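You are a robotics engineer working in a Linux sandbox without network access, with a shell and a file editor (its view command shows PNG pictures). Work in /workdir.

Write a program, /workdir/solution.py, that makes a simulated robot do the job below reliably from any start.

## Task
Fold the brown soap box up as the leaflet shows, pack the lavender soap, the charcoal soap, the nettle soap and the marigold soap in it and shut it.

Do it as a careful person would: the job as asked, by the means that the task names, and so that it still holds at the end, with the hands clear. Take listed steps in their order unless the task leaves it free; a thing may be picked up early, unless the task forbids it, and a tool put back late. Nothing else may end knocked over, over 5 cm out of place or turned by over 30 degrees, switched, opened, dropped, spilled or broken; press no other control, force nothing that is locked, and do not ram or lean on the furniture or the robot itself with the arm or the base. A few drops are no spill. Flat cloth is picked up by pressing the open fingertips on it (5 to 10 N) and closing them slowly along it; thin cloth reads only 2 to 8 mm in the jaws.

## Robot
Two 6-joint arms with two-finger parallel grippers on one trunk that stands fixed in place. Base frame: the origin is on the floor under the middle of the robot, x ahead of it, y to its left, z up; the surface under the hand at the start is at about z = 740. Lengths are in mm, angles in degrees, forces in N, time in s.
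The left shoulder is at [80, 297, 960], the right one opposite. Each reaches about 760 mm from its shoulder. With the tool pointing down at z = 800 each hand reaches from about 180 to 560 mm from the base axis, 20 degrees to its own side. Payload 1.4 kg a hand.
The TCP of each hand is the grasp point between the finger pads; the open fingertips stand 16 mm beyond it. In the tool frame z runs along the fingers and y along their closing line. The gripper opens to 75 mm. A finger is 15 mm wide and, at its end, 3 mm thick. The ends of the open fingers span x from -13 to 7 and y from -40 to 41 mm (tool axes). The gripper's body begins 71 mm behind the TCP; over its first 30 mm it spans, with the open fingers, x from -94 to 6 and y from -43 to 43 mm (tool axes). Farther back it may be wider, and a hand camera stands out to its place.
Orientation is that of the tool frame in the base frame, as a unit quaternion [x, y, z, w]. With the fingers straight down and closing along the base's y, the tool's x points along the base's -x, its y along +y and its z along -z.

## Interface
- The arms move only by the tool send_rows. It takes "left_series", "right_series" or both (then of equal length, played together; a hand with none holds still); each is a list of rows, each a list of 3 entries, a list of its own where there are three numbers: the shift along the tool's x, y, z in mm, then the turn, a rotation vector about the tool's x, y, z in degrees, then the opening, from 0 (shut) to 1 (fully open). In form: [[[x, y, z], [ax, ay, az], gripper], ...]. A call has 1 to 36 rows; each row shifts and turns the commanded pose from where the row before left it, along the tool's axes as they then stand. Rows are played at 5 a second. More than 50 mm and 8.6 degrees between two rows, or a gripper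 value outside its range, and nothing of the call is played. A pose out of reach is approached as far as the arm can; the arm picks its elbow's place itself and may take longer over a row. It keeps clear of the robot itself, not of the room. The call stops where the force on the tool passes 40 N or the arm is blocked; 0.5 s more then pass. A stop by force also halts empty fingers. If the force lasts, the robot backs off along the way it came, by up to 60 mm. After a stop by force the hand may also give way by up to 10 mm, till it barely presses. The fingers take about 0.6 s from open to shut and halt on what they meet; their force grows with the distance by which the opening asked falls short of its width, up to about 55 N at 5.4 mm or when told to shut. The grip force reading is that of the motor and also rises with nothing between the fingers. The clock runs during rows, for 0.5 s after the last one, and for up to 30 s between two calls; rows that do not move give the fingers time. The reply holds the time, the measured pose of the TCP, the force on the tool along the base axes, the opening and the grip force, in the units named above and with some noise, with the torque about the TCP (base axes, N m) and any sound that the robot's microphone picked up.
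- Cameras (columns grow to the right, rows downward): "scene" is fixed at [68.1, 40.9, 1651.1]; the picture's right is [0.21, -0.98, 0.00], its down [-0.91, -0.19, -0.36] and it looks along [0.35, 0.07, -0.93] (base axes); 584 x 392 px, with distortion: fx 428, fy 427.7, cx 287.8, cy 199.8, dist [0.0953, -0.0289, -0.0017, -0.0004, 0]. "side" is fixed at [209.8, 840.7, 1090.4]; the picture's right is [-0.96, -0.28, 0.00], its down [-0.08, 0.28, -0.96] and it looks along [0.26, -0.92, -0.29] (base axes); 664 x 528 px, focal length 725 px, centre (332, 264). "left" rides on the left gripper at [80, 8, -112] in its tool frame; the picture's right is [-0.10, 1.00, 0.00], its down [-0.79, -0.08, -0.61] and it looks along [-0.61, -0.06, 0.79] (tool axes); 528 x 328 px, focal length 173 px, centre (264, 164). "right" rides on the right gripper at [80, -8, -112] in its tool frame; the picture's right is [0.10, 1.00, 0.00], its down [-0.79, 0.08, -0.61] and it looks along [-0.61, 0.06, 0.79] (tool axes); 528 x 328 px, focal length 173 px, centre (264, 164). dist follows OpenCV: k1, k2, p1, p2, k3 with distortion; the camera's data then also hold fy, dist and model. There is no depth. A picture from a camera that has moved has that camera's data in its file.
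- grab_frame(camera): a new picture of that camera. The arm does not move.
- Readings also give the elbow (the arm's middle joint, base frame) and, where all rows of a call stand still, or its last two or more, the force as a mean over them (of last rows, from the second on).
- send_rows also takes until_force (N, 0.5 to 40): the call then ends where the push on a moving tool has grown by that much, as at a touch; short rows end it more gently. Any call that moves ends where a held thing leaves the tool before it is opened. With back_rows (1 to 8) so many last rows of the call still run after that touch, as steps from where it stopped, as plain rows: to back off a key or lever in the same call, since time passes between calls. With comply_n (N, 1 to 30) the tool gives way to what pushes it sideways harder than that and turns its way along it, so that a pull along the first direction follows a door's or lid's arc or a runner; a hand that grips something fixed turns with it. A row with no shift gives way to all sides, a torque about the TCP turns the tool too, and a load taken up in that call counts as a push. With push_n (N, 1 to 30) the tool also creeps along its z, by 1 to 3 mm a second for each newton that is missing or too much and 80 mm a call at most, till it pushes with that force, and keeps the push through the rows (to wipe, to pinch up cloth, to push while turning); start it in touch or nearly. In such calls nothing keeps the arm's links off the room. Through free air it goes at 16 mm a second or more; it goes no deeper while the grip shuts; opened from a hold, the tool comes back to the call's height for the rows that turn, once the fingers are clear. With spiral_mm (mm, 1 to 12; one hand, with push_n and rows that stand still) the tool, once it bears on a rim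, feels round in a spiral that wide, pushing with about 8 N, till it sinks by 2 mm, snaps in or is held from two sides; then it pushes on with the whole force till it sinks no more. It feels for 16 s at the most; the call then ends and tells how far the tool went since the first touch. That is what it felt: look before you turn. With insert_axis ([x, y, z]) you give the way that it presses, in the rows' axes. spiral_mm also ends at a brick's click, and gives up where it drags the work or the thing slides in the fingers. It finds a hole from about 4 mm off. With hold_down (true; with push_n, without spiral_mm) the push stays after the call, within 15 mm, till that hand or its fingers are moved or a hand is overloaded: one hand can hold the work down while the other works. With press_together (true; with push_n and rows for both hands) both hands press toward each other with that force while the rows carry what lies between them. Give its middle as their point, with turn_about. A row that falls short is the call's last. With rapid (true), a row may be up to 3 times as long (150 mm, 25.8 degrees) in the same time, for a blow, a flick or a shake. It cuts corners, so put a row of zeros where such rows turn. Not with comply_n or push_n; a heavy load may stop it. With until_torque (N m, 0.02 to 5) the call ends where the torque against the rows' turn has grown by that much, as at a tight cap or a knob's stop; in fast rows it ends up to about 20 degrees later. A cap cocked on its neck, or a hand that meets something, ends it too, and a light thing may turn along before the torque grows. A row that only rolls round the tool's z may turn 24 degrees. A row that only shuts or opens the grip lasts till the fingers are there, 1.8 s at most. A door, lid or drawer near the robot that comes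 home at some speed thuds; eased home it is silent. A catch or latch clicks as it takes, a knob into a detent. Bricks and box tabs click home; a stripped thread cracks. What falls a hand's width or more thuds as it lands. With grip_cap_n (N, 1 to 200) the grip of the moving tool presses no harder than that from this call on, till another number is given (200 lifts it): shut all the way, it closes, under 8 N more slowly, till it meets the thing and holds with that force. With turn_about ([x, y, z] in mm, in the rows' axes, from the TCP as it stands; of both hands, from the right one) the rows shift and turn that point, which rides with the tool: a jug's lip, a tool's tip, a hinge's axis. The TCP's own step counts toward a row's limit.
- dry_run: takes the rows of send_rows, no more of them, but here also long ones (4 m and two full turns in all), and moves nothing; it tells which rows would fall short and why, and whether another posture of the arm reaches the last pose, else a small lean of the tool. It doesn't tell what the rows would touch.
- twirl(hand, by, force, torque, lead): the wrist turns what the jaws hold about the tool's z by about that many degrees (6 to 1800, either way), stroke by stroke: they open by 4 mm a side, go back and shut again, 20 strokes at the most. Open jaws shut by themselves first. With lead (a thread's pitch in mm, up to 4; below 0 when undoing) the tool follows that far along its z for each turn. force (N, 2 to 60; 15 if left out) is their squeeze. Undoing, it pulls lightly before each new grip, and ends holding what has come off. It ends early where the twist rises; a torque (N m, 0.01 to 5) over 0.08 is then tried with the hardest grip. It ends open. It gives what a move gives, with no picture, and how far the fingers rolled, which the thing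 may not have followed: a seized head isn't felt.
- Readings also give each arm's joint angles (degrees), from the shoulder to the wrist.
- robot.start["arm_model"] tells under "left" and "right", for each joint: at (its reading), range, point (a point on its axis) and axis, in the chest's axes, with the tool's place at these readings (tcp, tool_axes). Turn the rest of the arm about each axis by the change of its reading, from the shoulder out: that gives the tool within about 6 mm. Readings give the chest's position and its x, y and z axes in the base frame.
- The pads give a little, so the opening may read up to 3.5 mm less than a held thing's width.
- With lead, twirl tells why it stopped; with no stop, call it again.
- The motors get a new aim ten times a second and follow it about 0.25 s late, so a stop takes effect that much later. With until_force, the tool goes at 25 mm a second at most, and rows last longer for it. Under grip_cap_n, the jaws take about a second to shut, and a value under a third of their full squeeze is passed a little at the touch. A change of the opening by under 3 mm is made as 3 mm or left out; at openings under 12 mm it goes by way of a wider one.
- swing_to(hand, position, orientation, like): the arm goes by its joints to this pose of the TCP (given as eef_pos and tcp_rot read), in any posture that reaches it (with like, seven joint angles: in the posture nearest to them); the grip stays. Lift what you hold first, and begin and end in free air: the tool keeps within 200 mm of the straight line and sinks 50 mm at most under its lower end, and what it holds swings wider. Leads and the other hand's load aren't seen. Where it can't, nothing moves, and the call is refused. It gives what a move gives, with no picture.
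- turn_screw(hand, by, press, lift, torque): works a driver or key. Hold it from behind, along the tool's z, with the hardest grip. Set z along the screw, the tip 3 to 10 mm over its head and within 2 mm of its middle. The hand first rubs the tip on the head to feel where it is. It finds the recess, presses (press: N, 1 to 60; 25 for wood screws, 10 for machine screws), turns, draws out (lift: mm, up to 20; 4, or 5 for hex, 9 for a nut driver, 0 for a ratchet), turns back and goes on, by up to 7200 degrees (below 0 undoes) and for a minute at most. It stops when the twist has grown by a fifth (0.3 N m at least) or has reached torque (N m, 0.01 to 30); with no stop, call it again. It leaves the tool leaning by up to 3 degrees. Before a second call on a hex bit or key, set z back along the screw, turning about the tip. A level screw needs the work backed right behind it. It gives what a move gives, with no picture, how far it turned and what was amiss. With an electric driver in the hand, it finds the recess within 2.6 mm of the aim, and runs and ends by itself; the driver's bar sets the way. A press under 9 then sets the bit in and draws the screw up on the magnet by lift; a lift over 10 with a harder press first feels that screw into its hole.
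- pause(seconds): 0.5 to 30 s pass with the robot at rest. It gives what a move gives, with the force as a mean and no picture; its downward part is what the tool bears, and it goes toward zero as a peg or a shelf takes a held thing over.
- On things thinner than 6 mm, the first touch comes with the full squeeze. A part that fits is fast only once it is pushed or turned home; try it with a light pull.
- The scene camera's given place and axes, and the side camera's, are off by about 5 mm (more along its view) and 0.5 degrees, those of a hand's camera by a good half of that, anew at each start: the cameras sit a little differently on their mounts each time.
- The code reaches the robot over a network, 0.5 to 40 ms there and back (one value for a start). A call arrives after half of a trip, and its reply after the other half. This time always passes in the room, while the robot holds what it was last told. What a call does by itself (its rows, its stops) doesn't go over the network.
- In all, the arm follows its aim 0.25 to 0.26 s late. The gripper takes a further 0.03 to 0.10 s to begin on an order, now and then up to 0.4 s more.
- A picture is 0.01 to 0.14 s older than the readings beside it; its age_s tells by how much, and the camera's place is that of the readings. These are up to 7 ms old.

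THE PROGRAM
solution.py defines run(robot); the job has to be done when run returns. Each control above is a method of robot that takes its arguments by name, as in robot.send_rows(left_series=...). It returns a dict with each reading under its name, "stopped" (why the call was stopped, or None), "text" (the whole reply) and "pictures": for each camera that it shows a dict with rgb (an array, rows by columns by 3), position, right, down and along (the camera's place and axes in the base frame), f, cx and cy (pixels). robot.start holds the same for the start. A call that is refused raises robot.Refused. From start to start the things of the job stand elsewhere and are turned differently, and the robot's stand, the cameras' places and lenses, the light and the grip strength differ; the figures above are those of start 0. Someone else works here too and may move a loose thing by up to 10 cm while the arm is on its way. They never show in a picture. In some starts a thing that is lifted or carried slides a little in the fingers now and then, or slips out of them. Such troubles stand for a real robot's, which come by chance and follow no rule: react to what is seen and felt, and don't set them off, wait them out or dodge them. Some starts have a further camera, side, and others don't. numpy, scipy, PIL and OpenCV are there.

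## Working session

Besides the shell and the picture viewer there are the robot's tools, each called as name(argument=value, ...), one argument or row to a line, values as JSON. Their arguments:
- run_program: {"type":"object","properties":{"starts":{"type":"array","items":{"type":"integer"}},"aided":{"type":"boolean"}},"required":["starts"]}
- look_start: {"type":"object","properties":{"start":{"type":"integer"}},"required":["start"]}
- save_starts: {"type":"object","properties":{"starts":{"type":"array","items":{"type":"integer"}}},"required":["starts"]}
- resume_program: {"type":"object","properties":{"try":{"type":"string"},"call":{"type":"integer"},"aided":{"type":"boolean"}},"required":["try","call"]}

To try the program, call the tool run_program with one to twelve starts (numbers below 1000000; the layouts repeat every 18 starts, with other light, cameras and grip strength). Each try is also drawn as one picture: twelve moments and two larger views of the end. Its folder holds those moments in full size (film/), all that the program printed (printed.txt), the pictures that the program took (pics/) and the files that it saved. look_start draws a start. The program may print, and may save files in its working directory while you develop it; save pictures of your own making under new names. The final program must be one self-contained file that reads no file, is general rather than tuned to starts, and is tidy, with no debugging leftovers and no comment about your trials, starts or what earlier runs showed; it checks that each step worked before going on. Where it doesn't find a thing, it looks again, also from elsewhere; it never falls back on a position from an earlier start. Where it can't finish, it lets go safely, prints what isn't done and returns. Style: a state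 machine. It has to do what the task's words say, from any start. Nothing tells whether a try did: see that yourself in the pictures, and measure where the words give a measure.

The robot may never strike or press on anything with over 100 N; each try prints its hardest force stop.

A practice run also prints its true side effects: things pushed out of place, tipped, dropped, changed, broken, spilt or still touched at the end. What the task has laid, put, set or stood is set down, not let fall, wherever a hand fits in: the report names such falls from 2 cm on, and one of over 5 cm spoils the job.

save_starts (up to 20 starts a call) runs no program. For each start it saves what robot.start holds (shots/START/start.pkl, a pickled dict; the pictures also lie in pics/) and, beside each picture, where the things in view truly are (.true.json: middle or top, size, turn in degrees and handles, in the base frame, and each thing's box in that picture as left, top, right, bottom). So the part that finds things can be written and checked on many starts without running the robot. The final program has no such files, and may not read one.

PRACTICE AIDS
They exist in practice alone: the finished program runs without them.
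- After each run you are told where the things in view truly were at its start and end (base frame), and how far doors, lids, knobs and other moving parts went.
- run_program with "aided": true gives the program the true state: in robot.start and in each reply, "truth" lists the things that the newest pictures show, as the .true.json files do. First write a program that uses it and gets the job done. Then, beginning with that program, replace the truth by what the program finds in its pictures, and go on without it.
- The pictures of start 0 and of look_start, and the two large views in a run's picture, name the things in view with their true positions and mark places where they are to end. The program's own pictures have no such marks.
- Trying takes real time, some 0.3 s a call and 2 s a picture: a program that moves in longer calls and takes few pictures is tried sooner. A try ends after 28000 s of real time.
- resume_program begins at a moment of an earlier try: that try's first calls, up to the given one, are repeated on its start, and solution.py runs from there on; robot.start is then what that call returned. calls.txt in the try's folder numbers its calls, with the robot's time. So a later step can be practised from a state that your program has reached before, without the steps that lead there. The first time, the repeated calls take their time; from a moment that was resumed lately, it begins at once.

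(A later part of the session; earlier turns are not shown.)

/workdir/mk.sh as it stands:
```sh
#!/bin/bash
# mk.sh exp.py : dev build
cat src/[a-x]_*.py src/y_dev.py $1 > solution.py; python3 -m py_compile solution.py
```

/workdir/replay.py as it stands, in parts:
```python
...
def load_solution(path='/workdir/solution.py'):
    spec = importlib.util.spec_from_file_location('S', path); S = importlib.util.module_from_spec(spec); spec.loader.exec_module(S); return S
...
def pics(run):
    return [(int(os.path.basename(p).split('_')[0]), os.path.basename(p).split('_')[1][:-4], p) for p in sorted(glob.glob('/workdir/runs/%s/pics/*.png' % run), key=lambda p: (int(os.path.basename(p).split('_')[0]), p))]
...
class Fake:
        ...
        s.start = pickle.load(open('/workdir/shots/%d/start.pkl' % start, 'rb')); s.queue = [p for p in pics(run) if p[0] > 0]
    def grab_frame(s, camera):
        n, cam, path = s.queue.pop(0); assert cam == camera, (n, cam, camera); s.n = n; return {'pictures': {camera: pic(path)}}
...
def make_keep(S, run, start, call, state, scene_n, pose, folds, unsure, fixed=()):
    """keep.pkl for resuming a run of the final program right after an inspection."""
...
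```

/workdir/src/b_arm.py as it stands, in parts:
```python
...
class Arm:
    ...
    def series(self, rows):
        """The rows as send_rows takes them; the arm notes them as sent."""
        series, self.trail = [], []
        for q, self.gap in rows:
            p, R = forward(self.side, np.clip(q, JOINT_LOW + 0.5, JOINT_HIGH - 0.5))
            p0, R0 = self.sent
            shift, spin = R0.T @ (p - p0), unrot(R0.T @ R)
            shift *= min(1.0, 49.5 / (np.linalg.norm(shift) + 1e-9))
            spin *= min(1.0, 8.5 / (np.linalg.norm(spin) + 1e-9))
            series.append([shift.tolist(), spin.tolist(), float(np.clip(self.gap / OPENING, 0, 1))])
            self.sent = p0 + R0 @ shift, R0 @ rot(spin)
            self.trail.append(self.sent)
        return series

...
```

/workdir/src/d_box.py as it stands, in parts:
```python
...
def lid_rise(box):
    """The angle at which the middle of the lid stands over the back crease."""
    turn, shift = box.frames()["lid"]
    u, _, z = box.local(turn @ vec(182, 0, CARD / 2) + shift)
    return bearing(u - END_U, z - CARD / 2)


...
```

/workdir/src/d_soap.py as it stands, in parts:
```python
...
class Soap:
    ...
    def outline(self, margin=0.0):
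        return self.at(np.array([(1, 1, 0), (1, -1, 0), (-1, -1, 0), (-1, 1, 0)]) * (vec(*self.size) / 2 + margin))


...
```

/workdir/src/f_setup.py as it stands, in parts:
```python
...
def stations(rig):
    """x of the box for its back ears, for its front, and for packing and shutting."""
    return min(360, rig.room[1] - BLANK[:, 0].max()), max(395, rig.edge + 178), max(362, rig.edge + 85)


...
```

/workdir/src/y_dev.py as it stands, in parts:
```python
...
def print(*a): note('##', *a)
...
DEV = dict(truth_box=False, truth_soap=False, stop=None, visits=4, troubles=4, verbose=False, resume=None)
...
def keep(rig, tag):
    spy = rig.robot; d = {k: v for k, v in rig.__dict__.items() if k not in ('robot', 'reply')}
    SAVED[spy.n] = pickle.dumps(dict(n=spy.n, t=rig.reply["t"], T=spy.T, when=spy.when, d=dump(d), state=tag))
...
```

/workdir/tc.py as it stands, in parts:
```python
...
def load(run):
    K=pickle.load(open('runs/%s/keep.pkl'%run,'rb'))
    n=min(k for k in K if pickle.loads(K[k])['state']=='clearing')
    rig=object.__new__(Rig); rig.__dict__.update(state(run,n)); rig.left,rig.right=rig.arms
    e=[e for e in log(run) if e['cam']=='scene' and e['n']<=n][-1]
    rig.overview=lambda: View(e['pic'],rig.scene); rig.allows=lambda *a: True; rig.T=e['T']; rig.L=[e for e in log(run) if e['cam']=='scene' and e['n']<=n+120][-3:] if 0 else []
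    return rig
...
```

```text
truly, at the start (base frame, mm): brown soap box middle [318.0, -109.0, 741.0], turned -71.0 degrees; lavender soap middle [290.0, 72.0, 752.0], turned -9.0 degrees; brown soap box inside top [319.0, -108.0, 743.0], turned -71.0 degrees; charcoal soap middle [511.0, 98.0, 752.0], turned 145.0 degrees; nettle soap middle [332.0, -307.0, 752.0], turned 0.0 degrees; marigold soap middle [507.0, -338.0, 752.0], turned -117.0 degrees; brown soap box right side middle [353.0, -214.0, 741.0], turned to 0.0 degrees (shut 90.0, open 0.0); gift crate middle [358.0, 300.0, 756.0], turned -90.0 degrees; brown soap box right back ear middle [441.0, -184.0, 741.0], turned to 0.0 degrees (shut 90.0, open 0.0); brown soap box right front ear middle [263.0, -244.0, 741.0], turned to 0.0 degrees (shut 90.0, open 0.0); brown soap box right lid wing middle [525.0, -146.0, 741.0], turned to 0.0 degrees (shut 90.0, open 0.0); brown soap box back wall middle [406.0, -79.0, 741.0], turned to 0.0 degrees (shut 90.0, open 0.0); brown soap box front wall middle [229.0, -139.0, 741.0], turned to -0.0 degrees (shut 90.0, open 0.0); brown soap box wall top middle [207.0, -146.0, 741.0], turned to 0.0 degrees (shut 90.0, open 0.0); brown soap box inner wall middle [186.0, -153.0, 741.0], turned to 0.0 degrees (shut 90.0, open 0.0); pink face cloth middle [453.0, 613.0, 763.0], its own corners [[456.0, 686.0, 746.0], [399.0, 602.0, 745.0], [488.0, 482.0, 745.0], [525.0, 686.0, 746.0]], 33% lying open
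truly, at the end (base frame, mm): brown soap box middle [305.0, -74.0, 741.0], turned -90.0 degrees; lavender soap middle [350.0, 134.0, 752.0], turned 1.0 degrees; brown soap box inside top [307.0, -74.0, 743.0], turned -90.0 degrees; charcoal soap middle [448.0, 119.0, 752.0], turned -180.0 degrees; nettle soap middle [332.0, -307.0, 752.0], turned 0.0 degrees; marigold soap middle [507.0, -338.0, 752.0], turned -117.0 degrees; gift crate middle [358.0, 300.0, 756.0], turned -90.0 degrees; brown soap box right side middle [305.0, -169.0, 761.0], turned to 81.2 degrees (shut 90.0, open 0.0); brown soap box right front ear middle [211.0, -175.0, 760.0], turned to -16.4 degrees (shut 90.0, open 0.0); brown soap box right back ear middle [374.0, -147.0, 764.0], turned to 93.9 degrees (shut 90.0, open 0.0); brown soap box right lid wing middle [489.0, -176.0, 754.0], turned to 0.1 degrees (shut 90.0, open 0.0); brown soap box front wall middle [211.0, -74.0, 742.0], turned to 0.1 degrees (shut 90.0, open 0.0); brown soap box wall top middle [188.0, -74.0, 742.0], turned to 0.0 degrees (shut 90.0, open 0.0); brown soap box back wall middle [399.0, -74.0, 744.0], turned to 6.7 degrees (shut 90.0, open 0.0); brown soap box inner wall middle [166.0, -74.0, 742.0], turned to 0.0 degrees (shut 90.0, open 0.0); brown soap box left front ear middle [215.0, 34.0, 759.0], turned to -37.0 degrees (shut 90.0, open 0.0)
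truly, parts that move: brown soap box right side turns from 90 (shut) to 0 (open) degrees: 0 at the start, -0.1 to 148.1 on the way, 81.2 at the end; brown soap box right back ear turns from 90 (shut) to 0 (open) degrees: 0 at the start, -31.3 to 172.1 on the way, 93.9 at the end; brown soap box right front ear turns from 90 (shut) to 0 (open) degrees: 0 at the start, -31.4 to 0 on the way, -16.4 at the end; brown soap box right lid wing turns from 90 (shut) to 0 (open) degrees: 0 at the start, 0 to 0.1 on the way, 0.1 at the end; brown soap box back wall turns from 90 (shut) to 0 (open) degrees: 0 at the start, 0 to 33.2 on the way, 6.7 at the end; brown soap box front wall turns from 90 (shut) to 0 (open) degrees: -0 at the start, -0 to 0.1 on the way, 0.1 at the end; brown soap box wall top turns from 90 (shut) to 0 (open) degrees: 0 at the start, 0 to 0 on the way, 0 at the end; brown soap box inner wall turns from 90 (shut) to 0 (open) degrees: 0 at the start, 0 to 0 on the way, 0 at the end
Trouble in easing back: a pose is out of reach
Trouble in easing back: a pose is out of reach
Trouble in easing back: a pose is out of reach
Trouble in easing back: a pose is out of reach
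Trouble in easing back: a pose is out of reach
Trouble in easing back: a pose is out of reach
Trouble in easing back: a pose is out of reach
Trouble in easing back: a pose is out of reach
Trouble in easing back: a pose is out of reach
Trouble in easing back: a pose is out of reach
Trouble in easing back: a pose is out of reach
Trouble in easing back: a pose is out of reach
Trouble in easing back: a pose is out of reach
Trouble in easing back: a pose is out of reach
Trouble in easing back: a pose is out of reach
Trouble in easing back: a pose is out of reach
Not done: easing back, folding front ears, raising front, rolling front, seating front, packing, folding flap, folding wings, lowering lid, tucking

start 129: the program ran to its end; ended at 1008 s after 710 calls; force stops 0; side effects: none; picture: runs/105_start129/film.png
truly, at the start (base frame, mm): brown soap box middle [341.0, -75.0, 741.0], turned -67.0 degrees; lavender soap middle [303.0, 152.0, 752.0], turned 151.0 degrees; brown soap box inside top [343.0, -74.0, 743.0], turned -67.0 degrees; charcoal soap middle [425.0, 133.0, 752.0], turned 111.0 degrees; nettle soap middle [539.0, -260.0, 752.0], turned -41.0 degrees; marigold soap middle [306.0, -329.0, 752.0], turned 45.0 degrees; brown soap box left side middle [299.0, 28.0, 741.0], turned to -0.0 degrees (shut 90.0, open 0.0); brown soap box left front ear middle [211.0, -9.0, 741.0], turned to 0.0 degrees (shut 90.0, open 0.0); brown soap box right side middle [384.0, -178.0, 741.0], turned to 0.0 degrees (shut 90.0, open 0.0); brown soap box right front ear middle [296.0, -214.0, 741.0], turned to 0.0 degrees (shut 90.0, open 0.0); brown soap box left back ear middle [385.0, 63.0, 741.0], turned to 0.0 degrees (shut 90.0, open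 0.0); brown soap box right back ear middle [470.0, -142.0, 741.0], turned to 0.0 degrees (shut 90.0, open 0.0); brown soap box front wall middle [255.0, -111.0, 741.0], turned to 0.0 degrees (shut 90.0, open 0.0); brown soap box wall top middle [234.0, -120.0, 741.0], turned to 0.0 degrees (shut 90.0, open 0.0); brown soap box inner wall middle [213.0, -128.0, 741.0], turned to 0.0 degrees (shut 90.0, open 0.0); brown soap box back wall middle [428.0, -39.0, 741.0], turned to 0.0 degrees (shut 90.0, open 0.0)
truly, at the end (base frame, mm): brown soap box middle [351.0, 2.0, 741.0], turned -86.0 degrees; lavender soap middle [382.0, 46.0, 755.0], turned 94.0 degrees; brown soap box inside top [352.0, 2.0, 743.0], turned -86.0 degrees; charcoal soap middle [322.0, 42.0, 755.0], turned 94.0 degrees; nettle soap middle [388.0, -39.0, 755.0], turned 94.0 degrees; marigold soap middle [329.0, -41.0, 755.0], turned 94.0 degrees; gift crate middle [308.0, 350.0, 756.0], turned -90.0 degrees; brown soap box left side middle [344.0, 93.0, 761.0], turned to 90.1 degrees (shut 90.0, open 0.0); brown soap box left lid wing middle [349.0, 90.0, 766.0], turned to 87.2 degrees (shut 90.0, open 0.0); brown soap box right side middle [357.0, -89.0, 761.0], turned to 89.9 degrees (shut 90.0, open 0.0); brown soap box right lid wing middle [361.0, -85.0, 766.0], turned to 87.1 degrees (shut 90.0, open 0.0); brown soap box right front ear middle [285.0, -70.0, 761.0], turned to 89.5 degrees (shut 90.0, open 0.0); brown soap box left front ear middle [275.0, 64.0, 761.0], turned to 89.5 degrees (shut 90.0, open 0.0); brown soap box left back ear middle [417.0, 76.0, 761.0], turned to 89.3 degrees (shut 90.0, open 0.0); brown soap box right back ear middle [426.0, -62.0, 761.0], turned to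 89.3 degrees (shut 90.0, open 0.0); brown soap box wall top middle [280.0, -3.0, 781.0], turned to 88.0 degrees (shut 90.0, open 0.0)
truly, parts that move: brown soap box left side turns from 90 (shut) to 0 (open) degrees: -0 at the start, -0.1 to 160.9 on the way, 90.1 at the end; brown soap box left front ear turns from 90 (shut) to 0 (open) degrees: 0 at the start, -78.3 to 155.8 on the way, 89.5 at the end; brown soap box right side turns from 90 (shut) to 0 (open) degrees: 0 at the start, -0.1 to 153.9 on the way, 89.9 at the end; brown soap box right front ear turns from 90 (shut) to 0 (open) degrees: 0 at the start, -51.7 to 161 on the way, 89.5 at the end; brown soap box left back ear turns from 90 (shut) to 0 (open) degrees: 0 at the start, -78.3 to 172.1 on the way, 89.3 at the end; brown soap box right back ear turns from 90 (shut) to 0 (open) degrees: 0 at the start, -51.6 to 172.1 on the way, 89.3 at the end; brown soap box front wall turns from 90 (shut) to 0 (open) degrees: 0 at the start, 0 to 91.2 on the way, 89.2 at the end; brown soap box wall top turns from 90 (shut) to 0 (open) degrees: 0 at the start, 0 to 98.6 on the way, 88 at the end
The box is folded, packed and shut.

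start 130: the program ran to its end; ended at 1061 s after 686 calls; force stops 0; side effects: none; picture: runs/105_start130/film.png
truly, at the start (base frame, mm): brown soap box middle [309.0, -66.0, 741.0], turned -86.0 degrees; lavender soap middle [281.0, 218.0, 752.0], turned 128.0 degrees; brown soap box inside top [311.0, -66.0, 743.0], turned -86.0 degrees; charcoal soap middle [523.0, 231.0, 752.0], turned 121.0 degrees; nettle soap middle [302.0, -234.0, 752.0], turned -14.0 degrees; marigold soap middle [414.0, -312.0, 752.0], turned 98.0 degrees; brown soap box right side middle [318.0, -177.0, 741.0], turned to 0.0 degrees (shut 90.0, open 0.0); brown soap box right back ear middle [410.0, -170.0, 741.0], turned to 0.0 degrees (shut 90.0, open 0.0); brown soap box left side middle [301.0, 45.0, 741.0], turned to 0.0 degrees (shut 90.0, open 0.0); brown soap box left back ear middle [394.0, 51.0, 741.0], turned to 0.0 degrees (shut 90.0, open 0.0); brown soap box right front ear middle [223.0, -184.0, 741.0], turned to 0.0 degrees (shut 90.0, open 0.0); brown soap box left front ear middle [207.0, 37.0, 741.0], turned to 0.0 degrees (shut 90.0, open 0.0); brown soap box back wall middle [403.0, -59.0, 741.0], turned to -0.0 degrees (shut 90.0, open 0.0); brown soap box right lid wing middle [501.0, -154.0, 741.0], turned to 0.0 degrees (shut 90.0, open 0.0); brown soap box front wall middle [216.0, -73.0, 741.0], turned to -0.0 degrees (shut 90.0, open 0.0); brown soap box left lid wing middle [486.0, 49.0, 741.0], turned to 0.0 degrees (shut 90.0, open 0.0)
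truly, at the end (base frame, mm): brown soap box middle [350.0, 1.0, 741.0], turned -90.0 degrees; lavender soap middle [386.0, 42.0, 755.0], turned 91.0 degrees; brown soap box inside top [351.0, 1.0, 743.0], turned -90.0 degrees; charcoal soap middle [324.0, 45.0, 755.0], turned 92.0 degrees; nettle soap middle [386.0, -42.0, 755.0], turned 90.0 degrees; marigold soap middle [327.0, -44.0, 755.0], turned -89.0 degrees; gift crate middle [308.0, 400.0, 756.0], turned -90.0 degrees; brown soap box left side middle [349.0, 92.0, 761.0], turned to 89.4 degrees (shut 90.0, open 0.0); brown soap box left lid wing middle [353.0, 88.0, 763.0], turned to 87.1 degrees (shut 90.0, open 0.0); brown soap box right side middle [350.0, -91.0, 761.0], turned to 89.4 degrees (shut 90.0, open 0.0); brown soap box right lid wing middle [354.0, -87.0, 763.0], turned to 87.1 degrees (shut 90.0, open 0.0); brown soap box left front ear middle [278.0, 68.0, 761.0], turned to 89.5 degrees (shut 90.0, open 0.0); brown soap box right front ear middle [279.0, -67.0, 761.0], turned to 89.5 degrees (shut 90.0, open 0.0); brown soap box left back ear middle [420.0, 71.0, 761.0], turned to 89.4 degrees (shut 90.0, open 0.0); brown soap box right back ear middle [420.0, -68.0, 761.0], turned to 91.3 degrees (shut 90.0, open 0.0); brown soap box wall top middle [279.0, 0.0, 781.0], turned to 88.2 degrees (shut 90.0, open 0.0)
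truly, parts that move: brown soap box right side turns from 90 (shut) to 0 (open) degrees: 0 at the start, 0 to 150.6 on the way, 89.4 at the end; brown soap box right back ear turns from 90 (shut) to 0 (open) degrees: 0 at the start, -40.8 to 172.1 on the way, 91.3 at the end; brown soap box left side turns from 90 (shut) to 0 (open) degrees: 0 at the start, 0 to 153.3 on the way, 89.4 at the end; brown soap box left back ear turns from 90 (shut) to 0 (open) degrees: 0 at the start, -49.7 to 172.1 on the way, 89.4 at the end; brown soap box right front ear turns from 90 (shut) to 0 (open) degrees: 0 at the start, -40.8 to 162.6 on the way, 89.5 at the end; brown soap box left front ear turns from 90 (shut) to 0 (open) degrees: 0 at the start, -49.8 to 161.8 on the way, 89.5 at the end; brown soap box back wall turns from 90 (shut) to 0 (open) degrees: -0 at the start, -0.2 to 88 on the way, 88 at the end; brown soap box right lid wing turns from 90 (shut) to 0 (open) degrees: 0 at the start, 0 to 113.3 on the way, 87.1 at the end
The box is folded, packed and shut.

start 131: the program ran to its end; ended at 1238 s after 854 calls; force stops 0; side effects: none; picture: runs/105_start131/film.png
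truly, at the start (base frame, mm): brown soap box middle [433.0, -65.0, 741.0], turned -79.0 degrees; lavender soap middle [446.0, 182.0, 752.0], turned -111.0 degrees; brown soap box inside top [434.0, -65.0, 743.0], turned -79.0 degrees; charcoal soap middle [672.0, 162.0, 752.0], turned 88.0 degrees; nettle soap middle [460.0, -405.0, 752.0], turned 157.0 degrees; marigold soap middle [561.0, -290.0, 752.0], turned -128.0 degrees; gift crate middle [458.0, 350.0, 756.0], turned -90.0 degrees; pink face cloth middle [553.0, 663.0, 763.0], its own corners [[556.0, 736.0, 746.0], [499.0, 652.0, 745.0], [588.0, 532.0, 745.0], [625.0, 736.0, 746.0]], 33% lying open; brown soap box right front ear middle [361.0, -193.0, 741.0], turned to 0.0 degrees (shut 90.0, open 0.0)
truly, at the end (base frame, mm): brown soap box middle [436.0, 2.0, 741.0], turned -84.0 degrees; lavender soap middle [446.0, 182.0, 752.0], turned -111.0 degrees; brown soap box inside top [437.0, 2.0, 743.0], turned -84.0 degrees; charcoal soap middle [672.0, 162.0, 752.0], turned 88.0 degrees; nettle soap middle [460.0, -405.0, 752.0], turned 157.0 degrees; marigold soap middle [561.0, -290.0, 752.0], turned -128.0 degrees; gift crate middle [458.0, 350.0, 756.0], turned -90.0 degrees; brown soap box right front ear middle [369.0, -78.0, 766.0], turned to 82.1 degrees (shut 90.0, open 0.0); brown soap box left front ear middle [353.0, 70.0, 768.0], turned to 78.6 degrees (shut 90.0, open 0.0); brown soap box left side middle [426.0, 100.0, 760.0], turned to 69.1 degrees (shut 90.0, open 0.0); brown soap box right side middle [445.0, -94.0, 761.0], turned to 75.3 degrees (shut 90.0, open 0.0); brown soap box inner wall middle [341.0, -7.0, 799.0], turned to 27.6 degrees (shut 90.0, open 0.0); brown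 soap box wall top middle [339.0, -8.0, 777.0], turned to 16.0 degrees (shut 90.0, open 0.0); brown soap box left back ear middle [501.0, 86.0, 767.0], turned to 82.6 degrees (shut 90.0, open 0.0); brown soap box front wall middle [351.0, -6.0, 758.0], turned to 55.5 degrees (shut 90.0, open 0.0); brown soap box right back ear middle [512.0, -66.0, 766.0], turned to 93.3 degrees (shut 90.0, open 0.0)
truly, parts that move: brown soap box right front ear turns from 90 (shut) to 0 (open) degrees: 0 at the start, -30.2 to 160.6 on the way, 82.1 at the end; brown soap box right side turns from 90 (shut) to 0 (open) degrees: 0 at the start, 0 to 147.7 on the way, 75.3 at the end; brown soap box inner wall turns from 90 (shut) to 0 (open) degrees: 0 at the start, -4 to 77.4 on the way, 27.6 at the end; brown soap box wall top turns from 90 (shut) to 0 (open) degrees: 0 at the start, -2.6 to 96.4 on the way, 16 at the end; brown soap box front wall turns from 90 (shut) to 0 (open) degrees: -0 at the start, -0 to 96.7 on the way, 55.5 at the end; brown soap box left front ear turns from 90 (shut) to 0 (open) degrees: 0 at the start, -53.8 to 159.9 on the way, 78.6 at the end; brown soap box right back ear turns from 90 (shut) to 0 (open) degrees: 0 at the start, -30.2 to 172 on the way, 93.3 at the end; brown soap box left side turns from 90 (shut) to 0 (open) degrees: 0 at the start, 0 to 154.5 on the way, 69.1 at the end
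Not done: rolling front, seating front, packing, folding flap, folding wings, lowering lid, tucking
```

```bash
cd /workdir
sed -n '330,420p' runs/105_start123/calls.txt | tr '\n' ';' | sed 's/ s / /g; s/send_rows/R/g; s/grab_frame/G/g; s/pause/P/g'; echo; echo; sed -n '215,310p' runs/105_start128/calls.txt | tr '\n' ';' | sed 's/ s / /g; s/send_rows/R/g; s/grab_frame/G/g; s/pause/P/g'; ls runs/105_start131/pics | grep scene.png | tr '\n' ' '
```

```text
330 504.1 R;331 506.4 R;332 507.8 R;333 508.7 R;334 509.6 R;335 510.9 R;336 512.2 R;337 513.7 R;338 515.0 R;339 516.3 R;340 517.4 swing_to;341 518.6 swing_to;342 521.6 R;343 522.6 P;344 522.6 G;345 522.6 G;346 525.5 R;347 525.5 G;348 531.9 R;349 535.9 R;350 538.6 R;351 539.9 R;352 541.2 R;353 543.3 R;354 544.7 R;355 545.6 R;356 546.5 R;357 547.8 R;358 549.1 R;359 550.4 R;360 551.8 R;361 553.1 R;362 554.3 swing_to;363 555.4 swing_to;364 558.1 R;365 559.1 P;366 559.1 G;367 559.2 G;368 561.9 R;369 561.9 G;370 566.8 R;371 570.7 R;372 573.6 R;373 574.9 R;374 576.2 R;375 578.4 R;376 579.3 R;377 580.4 R;378 581.4 R;379 582.7 R;380 584.0 R;381 585.3 R;382 586.6 R;383 587.9 R;384 589.0 swing_to;385 590.3 swing_to;386 593.0 R;387 594.0 P;388 594.0 G;389 594.0 G;390 596.8 R;391 596.8 G;392 602.8 R;393 603.9 R;394 604.7 R;395 605.8 R;396 606.7 R;397 607.4 R;398 608.5 R;399 610.6 R;400 613.6 R;401 614.6 P;402 614.6 G;403 614.6 G;404 617.3 R;405 617.3 G;406 620.3 R;407 624.3 R;408 627.2 R;409 628.5 R;410 629.8 R;411 632.1 R;412 633.3 R;413 634.4 R;414 635.3 R;415 636.6 R;416 638.0 R;417 639.3 R;418 640.6 R;419 641.9 R;420 643.1 swing_to;

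215 280.0 R;216 280.7 R;217 281.5 R;218 282.2 R;219 283.0 R;220 283.7 R;221 284.5 R;222 285.2 R;223 286.2 R;224 287.0 R;225 289.5 R;226 292.5 R;227 295.5 R;228 296.5 P;229 296.5 G;230 296.6 G;231 299.4 R;232 299.4 G;233 302.2 R;234 303.4 R;235 304.1 R;236 304.9 R;237 306.0 R;238 307.0 R;239 308.1 R;240 310.3 R;241 313.2 R;242 314.3 P;243 314.3 G;244 314.4 G;245 317.1 R;246 317.1 G;247 319.9 R;248 322.3 R;249 324.9 R;250 326.1 R;251 326.9 R;252 327.6 R;253 328.8 R;254 329.7 R;255 333.5 R;256 337.1 R;257 339.4 R;258 340.6 R;259 343.5 R;260 344.8 R;261 345.7 R;262 348.7 R;263 351.1 R;264 354.1 R;265 355.1 P;266 355.1 G;267 355.2 G;268 357.9 R;269 358.0 G;270 362.1 R;271 364.9 R;272 366.9 R;273 368.0 R;274 369.2 R;275 370.1 R;276 373.9 R;277 377.4 R;278 379.8 R;279 380.9 R;280 383.9 R;281 385.2 R;282 386.1 R;283 389.1 R;284 391.9 R;285 394.8 R;286 395.8 P;287 395.9 G;288 395.9 G;289 398.7 R;290 398.7 G;291 402.7 R;292 403.7 R;293 404.4 R;294 405.2 R;295 408.4 R;296 409.7 R;297 410.9 R;298 412.0 R;299 413.3 R;300 414.0 R;301 415.4 R;302 418.0 R;303 418.9 R;304 420.1 R;305 422.2 R;306 425.2 R;307 426.2 P;308 426.3 G;309 426.3 G;310 429.1 R;000_scene.png 002_scene.png 023_scene.png 046_scene.png 048_scene.png 049_scene.png 056_scene.png 105_scene.png 152_scene.png 168_scene.png 195_scene.png 221_scene.png 244_scene.png 266_scene.png 285_scene.png 301_scene.png 318_scene.png 337_scene.png 355_scene.png 379_scene.png 419_scene.png 458_scene.png 474_scene.png 513_scene.png 528_scene.png 568_scene.png 584_scene.png 624_scene.png 639_scene.png 673_scene.png 689_scene.png 729_scene.png 746_scene.png 785_scene.png 802_scene.png 841_scene.png 859_scene.png 899_scene.png 
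```

save_starts(
  starts=[123,128,131],
)

```text
shots/123: start.pkl, pics/000_scene.true.json, pics/000_right.true.json, pics/000_left.true.json, pics/000_side.true.json
shots/128: start.pkl, pics/000_scene.true.json, pics/000_right.true.json, pics/000_left.true.json, pics/000_side.true.json
shots/131: start.pkl, pics/000_scene.true.json, pics/000_right.true.json, pics/000_left.true.json, pics/000_side.true.json
```

View /workdir/runs/105_start131/film.png

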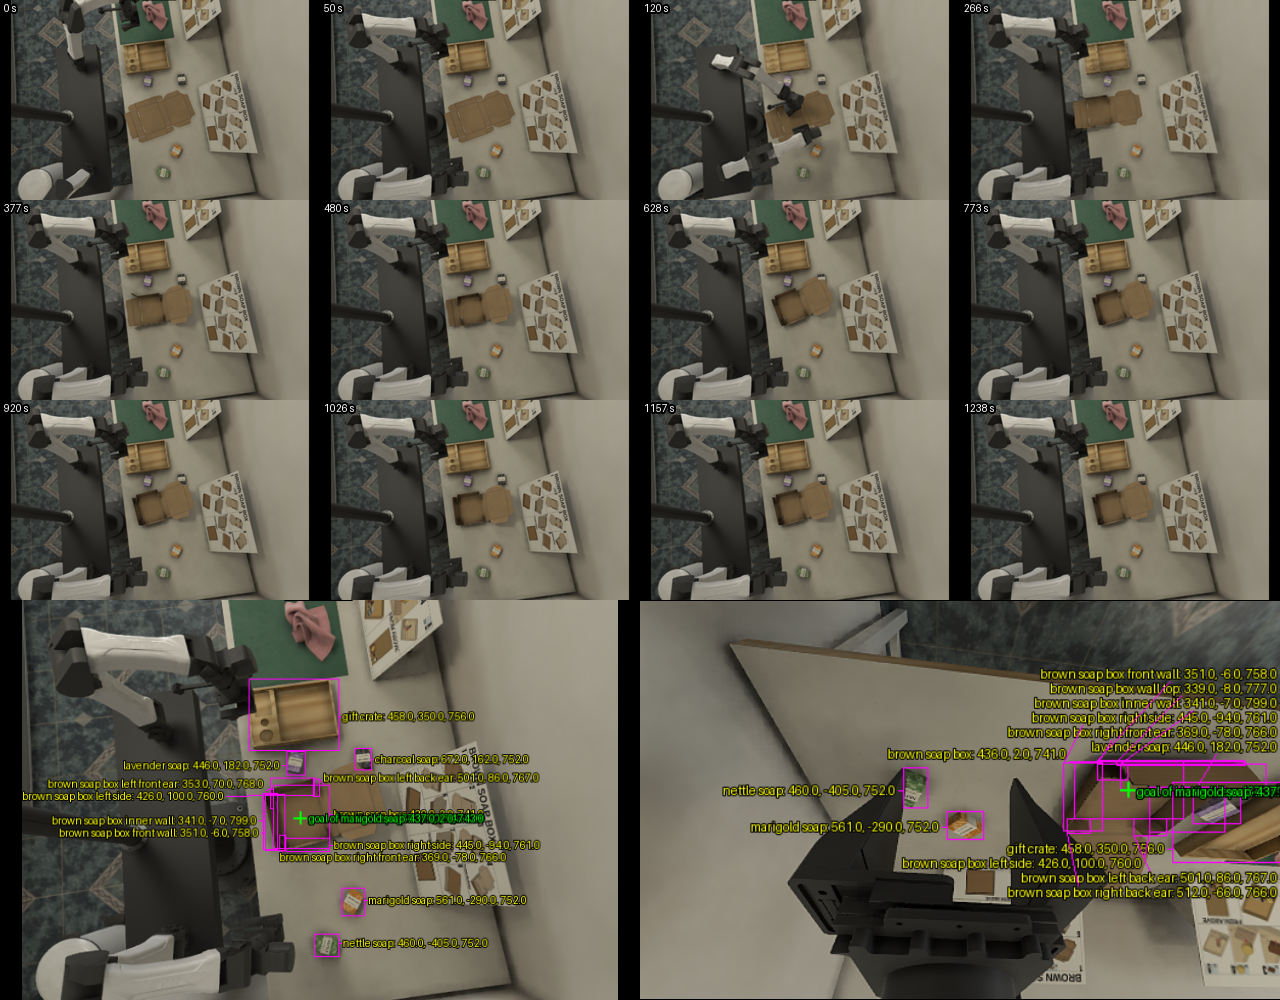

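```bash
cd /workdir; export OMP_NUM_THREADS=1; python3 - <<'EOF'
import re
for run in ('105_start123','105_start128','105_start131','105_start126'):
    L=[l.split() for l in open('runs/%s/calls.txt'%run)]
    from replay import pics
    P=[p for p in pics(run) if p[0]>0]
    G=[int(l[0]) for l in L if l[3]=='grab_frame']
    print(run,len(P),len(G),[(g,p[0],int(float(L[g-1][1]))) for g,p in zip(G,P) if p[1]=='scene'][:30])
    print('  swing_to', [int(l[0]) for l in L if l[3]=='swing_to'][::2][:12])
EOF
```

```text
105_start123 107 107 [(2, 2, 1), (21, 24, 18), (41, 47, 36), (43, 49, 43), (44, 50, 43), (50, 57, 50), (83, 98, 100), (120, 142, 155), (159, 186, 210), (174, 202, 230), (197, 228, 270), (220, 253, 312), (240, 274, 339), (258, 293, 371), (272, 308, 391), (287, 324, 423), (303, 341, 456), (325, 364, 489), (347, 387, 525), (369, 410, 561), (391, 433, 596), (405, 447, 617), (427, 470, 650), (449, 493, 686), (471, 516, 723), (493, 538, 760), (507, 552, 779), (529, 574, 813), (551, 596, 850), (573, 618, 888)]
  swing_to [318, 340, 362, 384, 420, 442, 464, 486, 522, 544, 566, 588]
105_start128 102 102 [(2, 2, 1), (21, 24, 17), (41, 47, 36), (43, 49, 43), (44, 50, 43), (63, 72, 64), (86, 99, 89), (92, 106, 96), (109, 126, 117), (134, 155, 160), (164, 189, 205), (189, 216, 240), (232, 263, 299), (246, 278, 317), (269, 303, 358), (290, 326, 398), (311, 348, 429), (326, 363, 448), (342, 379, 469), (358, 395, 490), (374, 411, 512), (390, 427, 533), (406, 443, 554), (422, 459, 575), (438, 475, 596), (454, 491, 617), (470, 507, 639), (486, 523, 660), (502, 539, 682), (518, 555, 703)]
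  swing_to [335, 351, 367, 383, 399, 415, 431, 447, 463, 479, 495, 511]
105_start131 113 113 [(2, 2, 1), (21, 23, 17), (41, 46, 36), (43, 48, 42), (44, 49, 42), (50, 56, 49), (90, 105, 106), (130, 152, 164), (144, 168, 184), (168, 195, 225), (191, 221, 265), (212, 244, 295), (233, 266, 325), (251, 285, 356), (266, 301, 377), (282, 318, 409), (300, 337, 444), (317, 355, 479), (340, 379, 520), (379, 419, 574), (417, 458, 628), (433, 474, 651), (471, 513, 700), (486, 528, 722), (525, 568, 773), (541, 584, 798), (580, 624, 850), (595, 639, 874), (629, 673, 920), (645, 689, 948)]
  swing_to []
105_start126 115 115 [(2, 2, 2), (21, 23, 17), (41, 46, 36), (43, 48, 41), (44, 49, 41), (66, 74, 63), (72, 81, 70), (113, 130, 124), (151, 174, 178), (165, 189, 196), (187, 214, 236), (210, 240, 276), (230, 261, 306), (248, 280, 338), (262, 295, 358), (278, 312, 391), (295, 330, 424), (317, 353, 458), (341, 378, 500), (364, 402, 540), (402, 441, 592), (433, 473, 641), (447, 487, 666), (461, 501, 683), (462, 502, 684), (485, 525, 712), (486, 526, 713), (512, 552, 745), (513, 553, 746), (538, 578, 776)]
  swing_to [310, 334]
```

```bash
cd /workdir; export OMP_NUM_THREADS=1; python3 - <<'EOF'
from replay import *
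S=load_solution()
tray={'left side':85,'right side':85,'left back ear':90,'right back ear':88}
fe={'left front ear':82,'right front ear':82}
W={k:(v-25,v+25) for k,v in {**tray,**fe}.items()}
r,v=make_keep(S,'105_start123',123,303,'raising_front',341,(404,-17,2),{**tray,**fe,'back':35},{**W,'back':(5,70),'lid':(-10,40)})
print(r.lane,r.edge,r.room,S.stations(r))
r,v=make_keep(S,'105_start131',131,340,'rolling_front',379,(445,0,2),{**tray,**fe,'back':35,'front':42,'top':42},{**W,'back':(5,70),'lid':(-10,40),"front": (-5, 100), "top": (-10, 110), "inner": (-10, 130)})
print(r.lane,r.edge,r.room,S.stations(r))
for call,sc in ((232,263),(246,278),(269,303),(290,326),(311,348),(326,363)):
    r,v=make_keep(S,'105_start128',128,call,'easing_back',sc,(320,-74,0),{**tray,'left front ear':-35,'right front ear':-20},{**W,'left front ear':(-70,20),'right front ear':(-70,20),'back':(0,45),'lid':(-10,30)})
    print(call, S.lid_rise(r.box), r.box.outline()[:,0].max())
print(r.lane,r.edge,r.room,S.stations(r))
EOF
grep -n "def lid_rise" -A8 src/*.py
```

```text
[395.  -12.5  -1. ] {'base': 0, 'front': 0, 'top': 0, 'inner': 0, 'back': 30, 'lid': 2, 'flap': -2, 'left side': 87, 'left front ear': 83, 'left back ear': 101, 'left wing': 0, 'right side': 88, 'right front ear': 87, 'right back ear': 101, 'right wing': 10}
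-10.0 210.0 (np.float64(170.0), np.float64(696.2167931107206)) (360, 395, 362)
[441.   -8.    2.6] {'base': 0, 'front': 33, 'top': 56, 'inner': -5, 'back': 32, 'lid': 0, 'flap': -8, 'left side': 85, 'left front ear': 81, 'left back ear': 97, 'left wing': 0, 'right side': 84, 'right front ear': 79, 'right back ear': 101, 'right wing': 6}
-10.0 265.0 (np.float64(225.0), np.float64(722.1583361385789)) (360, np.float64(443.0), 362)
[320.5 -86.    6.4] {'base': 0, 'front': 0, 'top': 0, 'inner': -2, 'back': 0, 'lid': 0, 'flap': -2, 'left side': 85, 'left front ear': -36, 'left back ear': 89, 'left wing': 2, 'right side': 82, 'right front ear': -14, 'right back ear': 83, 'right wing': 0}
232 -2.4171036504171297e-14 609.3849803659419
[320.5 -72.   -0.4] {'base': 0, 'front': -2, 'top': 0, 'inner': 3, 'back': 0, 'lid': 0, 'flap': -4, 'left side': 87, 'left front ear': -35, 'left back ear': 89, 'left wing': -2, 'right side': 82, 'right front ear': -18, 'right back ear': 85, 'right wing': -4}
246 -2.4171036504171303e-14 603.7845890884621
[320. -71.   0.] {'base': 0, 'front': 0, 'top': 0, 'inner': 0, 'back': 0, 'lid': -1, 'flap': 2, 'left side': 86, 'left front ear': -37, 'left back ear': 101, 'left wing': 2, 'right side': 82, 'right front ear': -16, 'right back ear': 83, 'right wing': 0}
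269 -0.6357770572211603 602.8
[320. -73.   0.] {'base': 0, 'front': -2, 'top': 2, 'inner': 1, 'back': 0, 'lid': -1, 'flap': 2, 'left side': 84, 'left front ear': -37, 'left back ear': 99, 'left wing': 0, 'right side': 80, 'right front ear': -14, 'right back ear': 101, 'right wing': -2}
290 -0.6357770572211603 602.8
[320. -74.   0.] {'base': 0, 'front': -4, 'top': 6, 'inner': 0, 'back': 0, 'lid': 8, 'flap': -2, 'left side': 82, 'left front ear': -37, 'left back ear': 99, 'left wing': 2, 'right side': 82, 'right front ear': -14, 'right back ear': 97, 'right wing': 0}
311 5.087828288297077 602.8
[306.5 -73.5   0. ] {'base': 0, 'front': -2, 'top': 4, 'inner': -1, 'back': 0, 'lid': 8, 'flap': -2, 'left side': 84, 'left front ear': -37, 'left back ear': 99, 'left wing': 2, 'right side': 82, 'right front ear': -14, 'right back ear': 99, 'right wing': 0}
326 5.087828288297077 589.3
-70.0 160.0 (148.0, np.float64(604.8861821702191)) (np.float64(322.08618217021905), 395, 362)
src/d_box.py:97:def lid_rise(box):
src/d_box.py-98-    """The angle at which the middle of the lid stands over the back crease."""
src/d_box.py-99-    turn, shift = box.frames()["lid"]
src/d_box.py-100-    u, _, z = box.local(turn @ vec(182, 0, CARD / 2) + shift)
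src/d_box.py-101-    return bearing(u - END_U, z - CARD / 2)
src/d_box.py-102-
src/d_box.py-103-
src/d_box.py-104-def find_blank(views):
src/d_box.py-105-    """The flat blank's rough place, by laying its shape over the table seen from above."""
```

```bash
cd /workdir; python3 - <<'EOF'
import pickle
from replay import *
S=load_solution()
# restore the room as surveyed for the 128 keeps (already so), list keys
print(list(pickle.load(open('runs/105_start128/keep.pkl','rb'))))
EOF
cat > e.py <<'EOF'
CAMS = lambda arm, n: ('scene',)
DEV.update(troubles=1, resume=[('105_start128',246),('105_start123',303),('105_start131',340)], verbose=dict.fromkeys(('roll_front','tip_tray','pry_front'), CAMS), visits=3, stop='folding_front_ears')
EOF
./mk.sh e.py
```

```text
[232, 246, 269, 290, 311, 326]
```

resume_program(
  try="105_start128",
  call=246,
  aided=true,
)

```text
start 128: the program ran to its end; ended at 387 s after 69 calls; force stops 0; side effects: none; picture: runs/107_start128/film.png
truly, at the start (base frame, mm): brown soap box middle [318.0, -109.0, 741.0], turned -71.0 degrees; lavender soap middle [290.0, 72.0, 752.0], turned -9.0 degrees; brown soap box inside top [319.0, -108.0, 743.0], turned -71.0 degrees; charcoal soap middle [511.0, 98.0, 752.0], turned 145.0 degrees; nettle soap middle [332.0, -307.0, 752.0], turned 0.0 degrees; marigold soap middle [507.0, -338.0, 752.0], turned -117.0 degrees; brown soap box right side middle [353.0, -214.0, 741.0], turned to 0.0 degrees (shut 90.0, open 0.0); gift crate middle [358.0, 300.0, 756.0], turned -90.0 degrees; brown soap box right back ear middle [441.0, -184.0, 741.0], turned to 0.0 degrees (shut 90.0, open 0.0); brown soap box right front ear middle [263.0, -244.0, 741.0], turned to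 0.0 degrees (shut 90.0, open 0.0); brown soap box right lid wing middle [525.0, -146.0, 741.0], turned to 0.0 degrees (shut 90.0, open 0.0); brown soap box back wall middle [406.0, -79.0, 741.0], turned to 0.0 degrees (shut 90.0, open 0.0); brown soap box front wall middle [229.0, -139.0, 741.0], turned to -0.0 degrees (shut 90.0, open 0.0); brown soap box wall top middle [207.0, -146.0, 741.0], turned to 0.0 degrees (shut 90.0, open 0.0); brown soap box inner wall middle [186.0, -153.0, 741.0], turned to 0.0 degrees (shut 90.0, open 0.0); pink face cloth middle [453.0, 613.0, 763.0], its own corners [[456.0, 686.0, 746.0], [399.0, 602.0, 745.0], [488.0, 482.0, 745.0], [525.0, 686.0, 746.0]], 33% lying open
truly, at the end (base frame, mm): brown soap box middle [310.0, -73.0, 742.0], turned -90.0 degrees; lavender soap middle [350.0, 134.0, 752.0], turned 1.0 degrees; brown soap box inside top [312.0, -73.0, 743.0], turned -90.0 degrees; charcoal soap middle [448.0, 119.0, 752.0], turned -180.0 degrees; nettle soap middle [332.0, -307.0, 752.0], turned 0.0 degrees; marigold soap middle [507.0, -338.0, 752.0], turned -117.0 degrees; gift crate middle [358.0, 300.0, 756.0], turned -90.0 degrees; brown soap box right side middle [310.0, -168.0, 761.0], turned to 81.1 degrees (shut 90.0, open 0.0); brown soap box right front ear middle [216.0, -174.0, 760.0], turned to -16.5 degrees (shut 90.0, open 0.0); brown soap box right back ear middle [402.0, -174.0, 760.0], turned to -16.9 degrees (shut 90.0, open 0.0); brown soap box right lid wing middle [494.0, -175.0, 748.0], turned to 0.1 degrees (shut 90.0, open 0.0); brown soap box front wall middle [216.0, -73.0, 742.0], turned to 0.9 degrees (shut 90.0, open 0.0); brown soap box wall top middle [193.0, -73.0, 742.0], turned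 to 0.0 degrees (shut 90.0, open 0.0); brown soap box back wall middle [404.0, -73.0, 742.0], turned to -0.9 degrees (shut 90.0, open 0.0); brown soap box inner wall middle [171.0, -73.0, 742.0], turned to 0.0 degrees (shut 90.0, open 0.0); brown soap box left front ear middle [220.0, 34.0, 760.0], turned to -37.0 degrees (shut 90.0, open 0.0)
truly, parts that move: brown soap box right side turns from 90 (shut) to 0 (open) degrees: 0 at the start, -0.1 to 148.1 on the way, 81.1 at the end; brown soap box right back ear turns from 90 (shut) to 0 (open) degrees: 0 at the start, -31.3 to 0.1 on the way, -16.9 at the end; brown soap box right front ear turns from 90 (shut) to 0 (open) degrees: 0 at the start, -31.4 to 0 on the way, -16.5 at the end; brown soap box right lid wing turns from 90 (shut) to 0 (open) degrees: 0 at the start, 0 to 0.1 on the way, 0.1 at the end; brown soap box back wall turns from 90 (shut) to 0 (open) degrees: 0 at the start, -3.6 to 7 on the way, -0.9 at the end; brown soap box front wall turns from 90 (shut) to 0 (open) degrees: -0 at the start, -0 to 1.1 on the way, 0.9 at the end; brown soap box wall top turns from 90 (shut) to 0 (open) degrees: 0 at the start, 0 to 0 on the way, 0 at the end; brown soap box inner wall turns from 90 (shut) to 0 (open) degrees: 0 at the start, 0 to 0 on the way, 0 at the end
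```

```bash
cd /workdir; cat runs/106_start128/verb.txt | cut -c1-220
```

```text
cat: runs/106_start128/verb.txt: No such file or directory
```

```bash
cd /workdir; cat runs/107_start128/verb.txt | cut -c1-200 | head -24; cat > e.py <<'EOF'
CAMS = lambda arm, n: ('scene',)
DEV.update(troubles=1, resume=[('105_start123',303),('105_start131',340)], verbose=dict.fromkeys(('roll_front',), CAMS), visits=0, stop='seating_front')
EOF
./mk.sh e.py
```

```text
resume ('105_start128', 246) 4.35
 > tip_tray 246
  l 248 104,8,75  tip 100,7,79 rot 0,0,0 F -7,6,-1 w0.0 [LBE=-37 LS=87 RBE=-16 RFE=-16 RS=81 box=319,-74,741/0/0]
  r 249 6,-91,75  tip 5,-91,75 rot 0,0,0 F 1,1,0 w40.0 []
  l 251 104,8,12  tip 104,6,18 rot 0,0,0 F -1,-1,2 w0.0 []
  r 252 6,-91,18  tip 6,-92,19 rot 0,0,0 F 0,0,3 w40.0 []
  l 254 104,8,12  tip 103,8,11 rot 0,0,0 F -1,1,1 w0.0 []
  l 256 104,8,3 0,0,-27 tip 100,10,4 rot 1,0,0 F 0,-1,17 w0.0 [BW=-0 L=0]
  r 259 11,-91,32 1,0,4 tip 11,-92,35 rot 0,0,0 F -7,-4,-1 w2.1 [BW=7 LS=88 L=5 RBE=-17 RS=90 box=321,-74,760/0/12]
  r 261 19,-91,44 2,0,4 tip 20,-93,54 rot 0,0,0 F -12,-2,7 w2.1 [LS=87 L=16 box=327,-74,782/0/23]
  r 263 27,-91,52 2,0,3 tip 23,-92,61 rot 0,0,1 F -10,-3,6 w2.1 [LLW=1 L=20 RS=91 box=330,-74,789/0/27]
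  r 265 33,-91,57 3,0,3 tip 29,-93,69 rot 0,0,1 F -10,-2,8 w2.1 [L=26 RS=90 box=336,-74,799/0/33]
  r 267 12,-91,34  tip 9,-92,31 rot 0,1,0 F 5,3,-2 w2.1 [BW=6 LS=88 L=8 box=320,-74,754/0/9]
  l 269 104,8,16  tip 99,11,9 rot 0,1,0 F -1,0,-2 w0.0 [BW=7 LS=87 RS=89]
  r 271 6,-91,18  tip 6,-92,21 rot 0,1,1 F 6,2,4 w2.1 [BW=-4 FW=1 L=7 box=320,-75,742/0/1]
  r 274 6,-126,130  tip 5,-128,126 rot 0,0,0 F 0,1,-2 w26.0 [BW=-2 L=6 RS=81 box=320,-75,742/0/0]
  l 275 104,43,130  tip 103,44,125 rot 1,0,0 F -1,0,-2 w0.0 []
   T 320,-73,-0 L=6 LS=87 LFE=-37 LBE=-37 RS=81 RFE=-16 RBE=-17  ERR LBE+126 RBE+102
 > shift_box 281 308.0
  r 282 0,-91,71  tip -4,-93,71 rot 0,0,0 F -2,-1,2 w40.0 
  r 283 0,-91,16  tip 0,-92,18 rot 0,0,0 F 1,0,2 w40.0 
  r 285 0,-91,16  tip 1,-93,17 rot 0,0,0 F 3,1,3 w2.1 
  r 286 0,-91,16  tip 0,-92,17 rot 0,0,0 F 2,0,1 w2.1 
  r 288 0,-126,130  tip -1,-128,128 rot 0,0,0 F 3,1,-1 w26.0 
```

resume_program(
  try="105_start123",
  call=303,
  aided=true,
)

```text
start 123: the program ran to its end; ended at 507 s after 35 calls; force stops 0; side effects: soap box is still touched; soap box inner is still touched; picture: runs/108_start123/film.png
truly, at the start (base frame, mm): brown soap box middle [414.0, -55.0, 741.0], turned -92.0 degrees; lavender soap middle [320.0, 169.0, 752.0], turned -5.0 degrees; brown soap box inside top [415.0, -55.0, 743.0], turned -92.0 degrees; charcoal soap middle [465.0, 249.0, 752.0], turned -178.0 degrees; nettle soap middle [301.0, -337.0, 752.0], turned 161.0 degrees; marigold soap middle [539.0, -235.0, 752.0], turned -103.0 degrees; brown soap box left front ear middle [323.0, 59.0, 741.0], turned to 0.0 degrees (shut 90.0, open 0.0); brown soap box right side middle [410.0, -166.0, 741.0], turned to 0.0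 degrees (shut 90.0, open 0.0); brown soap box right front ear middle [315.0, -163.0, 741.0], turned to 0.0 degrees (shut 90.0, open 0.0); brown soap box left side middle [418.0, 56.0, 741.0], turned to 0.0 degrees (shut 90.0, open 0.0); brown soap box right back ear middle [503.0, -169.0, 741.0], turned to 0.0 degrees (shut 90.0, open 0.0); brown soap box wall top middle [297.0, -51.0, 741.0], turned to 0.0 degrees (shut 90.0, open 0.0); brown soap box front wall middle [320.0, -52.0, 741.0], turned to -0.0 degrees (shut 90.0, open 0.0); brown soap box inner wall middle [275.0, -50.0, 741.0], turned to 0.0 degrees (shut 90.0, open 0.0); brown soap box left back ear middle [510.0, 53.0, 741.0], turned to 0.0 degrees (shut 90.0, open 0.0); brown soap box back wall middle [507.0, -58.0, 741.0], turned to -0.0 degrees (shut 90.0, open 0.0)
truly, at the end (base frame, mm): brown soap box middle [400.0, -18.0, 741.0], turned -91.0 degrees; lavender soap middle [320.0, 169.0, 752.0], turned -5.0 degrees; brown soap box inside top [401.0, -18.0, 743.0], turned -91.0 degrees; charcoal soap middle [465.0, 249.0, 752.0], turned -178.0 degrees; nettle soap middle [301.0, -337.0, 752.0], turned 161.0 degrees; marigold soap middle [539.0, -235.0, 752.0], turned -103.0 degrees; brown soap box wall top middle [283.0, -15.0, 745.0], turned to 2.0 degrees (shut 90.0, open 0.0); brown soap box inner wall middle [261.0, -15.0, 748.0], turned to 1.4 degrees (shut 90.0, open 0.0); brown soap box front wall middle [306.0, -16.0, 743.0], turned to 4.1 degrees (shut 90.0, open 0.0); brown soap box right side middle [397.0, -111.0, 761.0], turned to 85.5 degrees (shut 90.0, open 0.0); brown soap box right back ear middle [467.0, -91.0, 762.0], turned to 92.5 degrees (shut 90.0, open 0.0); brown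 soap box left front ear middle [328.0, 52.0, 763.0], turned to 82.9 degrees (shut 90.0, open 0.0); brown soap box back wall middle [490.0, -21.0, 752.0], turned to 31.7 degrees (shut 90.0, open 0.0); brown soap box right front ear middle [324.0, -86.0, 763.0], turned to 81.9 degrees (shut 90.0, open 0.0); brown soap box left back ear middle [471.0, 51.0, 762.0], turned to 92.5 degrees (shut 90.0, open 0.0); brown soap box left side middle [402.0, 75.0, 761.0], turned to 85.8 degrees (shut 90.0, open 0.0)
truly, parts that move: brown soap box left front ear turns from 90 (shut) to 0 (open) degrees: 0 at the start, -40.2 to 160.4 on the way, 82.9 at the end; brown soap box right side turns from 90 (shut) to 0 (open) degrees: 0 at the start, 0 to 151.9 on the way, 85.5 at the end; brown soap box right front ear turns from 90 (shut) to 0 (open) degrees: 0 at the start, -45.4 to 160.5 on the way, 81.9 at the end; brown soap box left side turns from 90 (shut) to 0 (open) degrees: 0 at the start, 0 to 150.4 on the way, 85.8 at the end; brown soap box right back ear turns from 90 (shut) to 0 (open) degrees: 0 at the start, -45.4 to 172.1 on the way, 92.5 at the end; brown soap box wall top turns from 90 (shut) to 0 (open) degrees: 0 at the start, 0 to 4.9 on the way, 2 at the end; brown soap box front wall turns from 90 (shut) to 0 (open) degrees: -0 at the start, -0 to 6 on the way, 4.1 at the end; brown soap box inner wall turns from 90 (shut) to 0 (open) degrees: 0 at the start, 0 to 4.2 on the way, 1.4 at the end
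```

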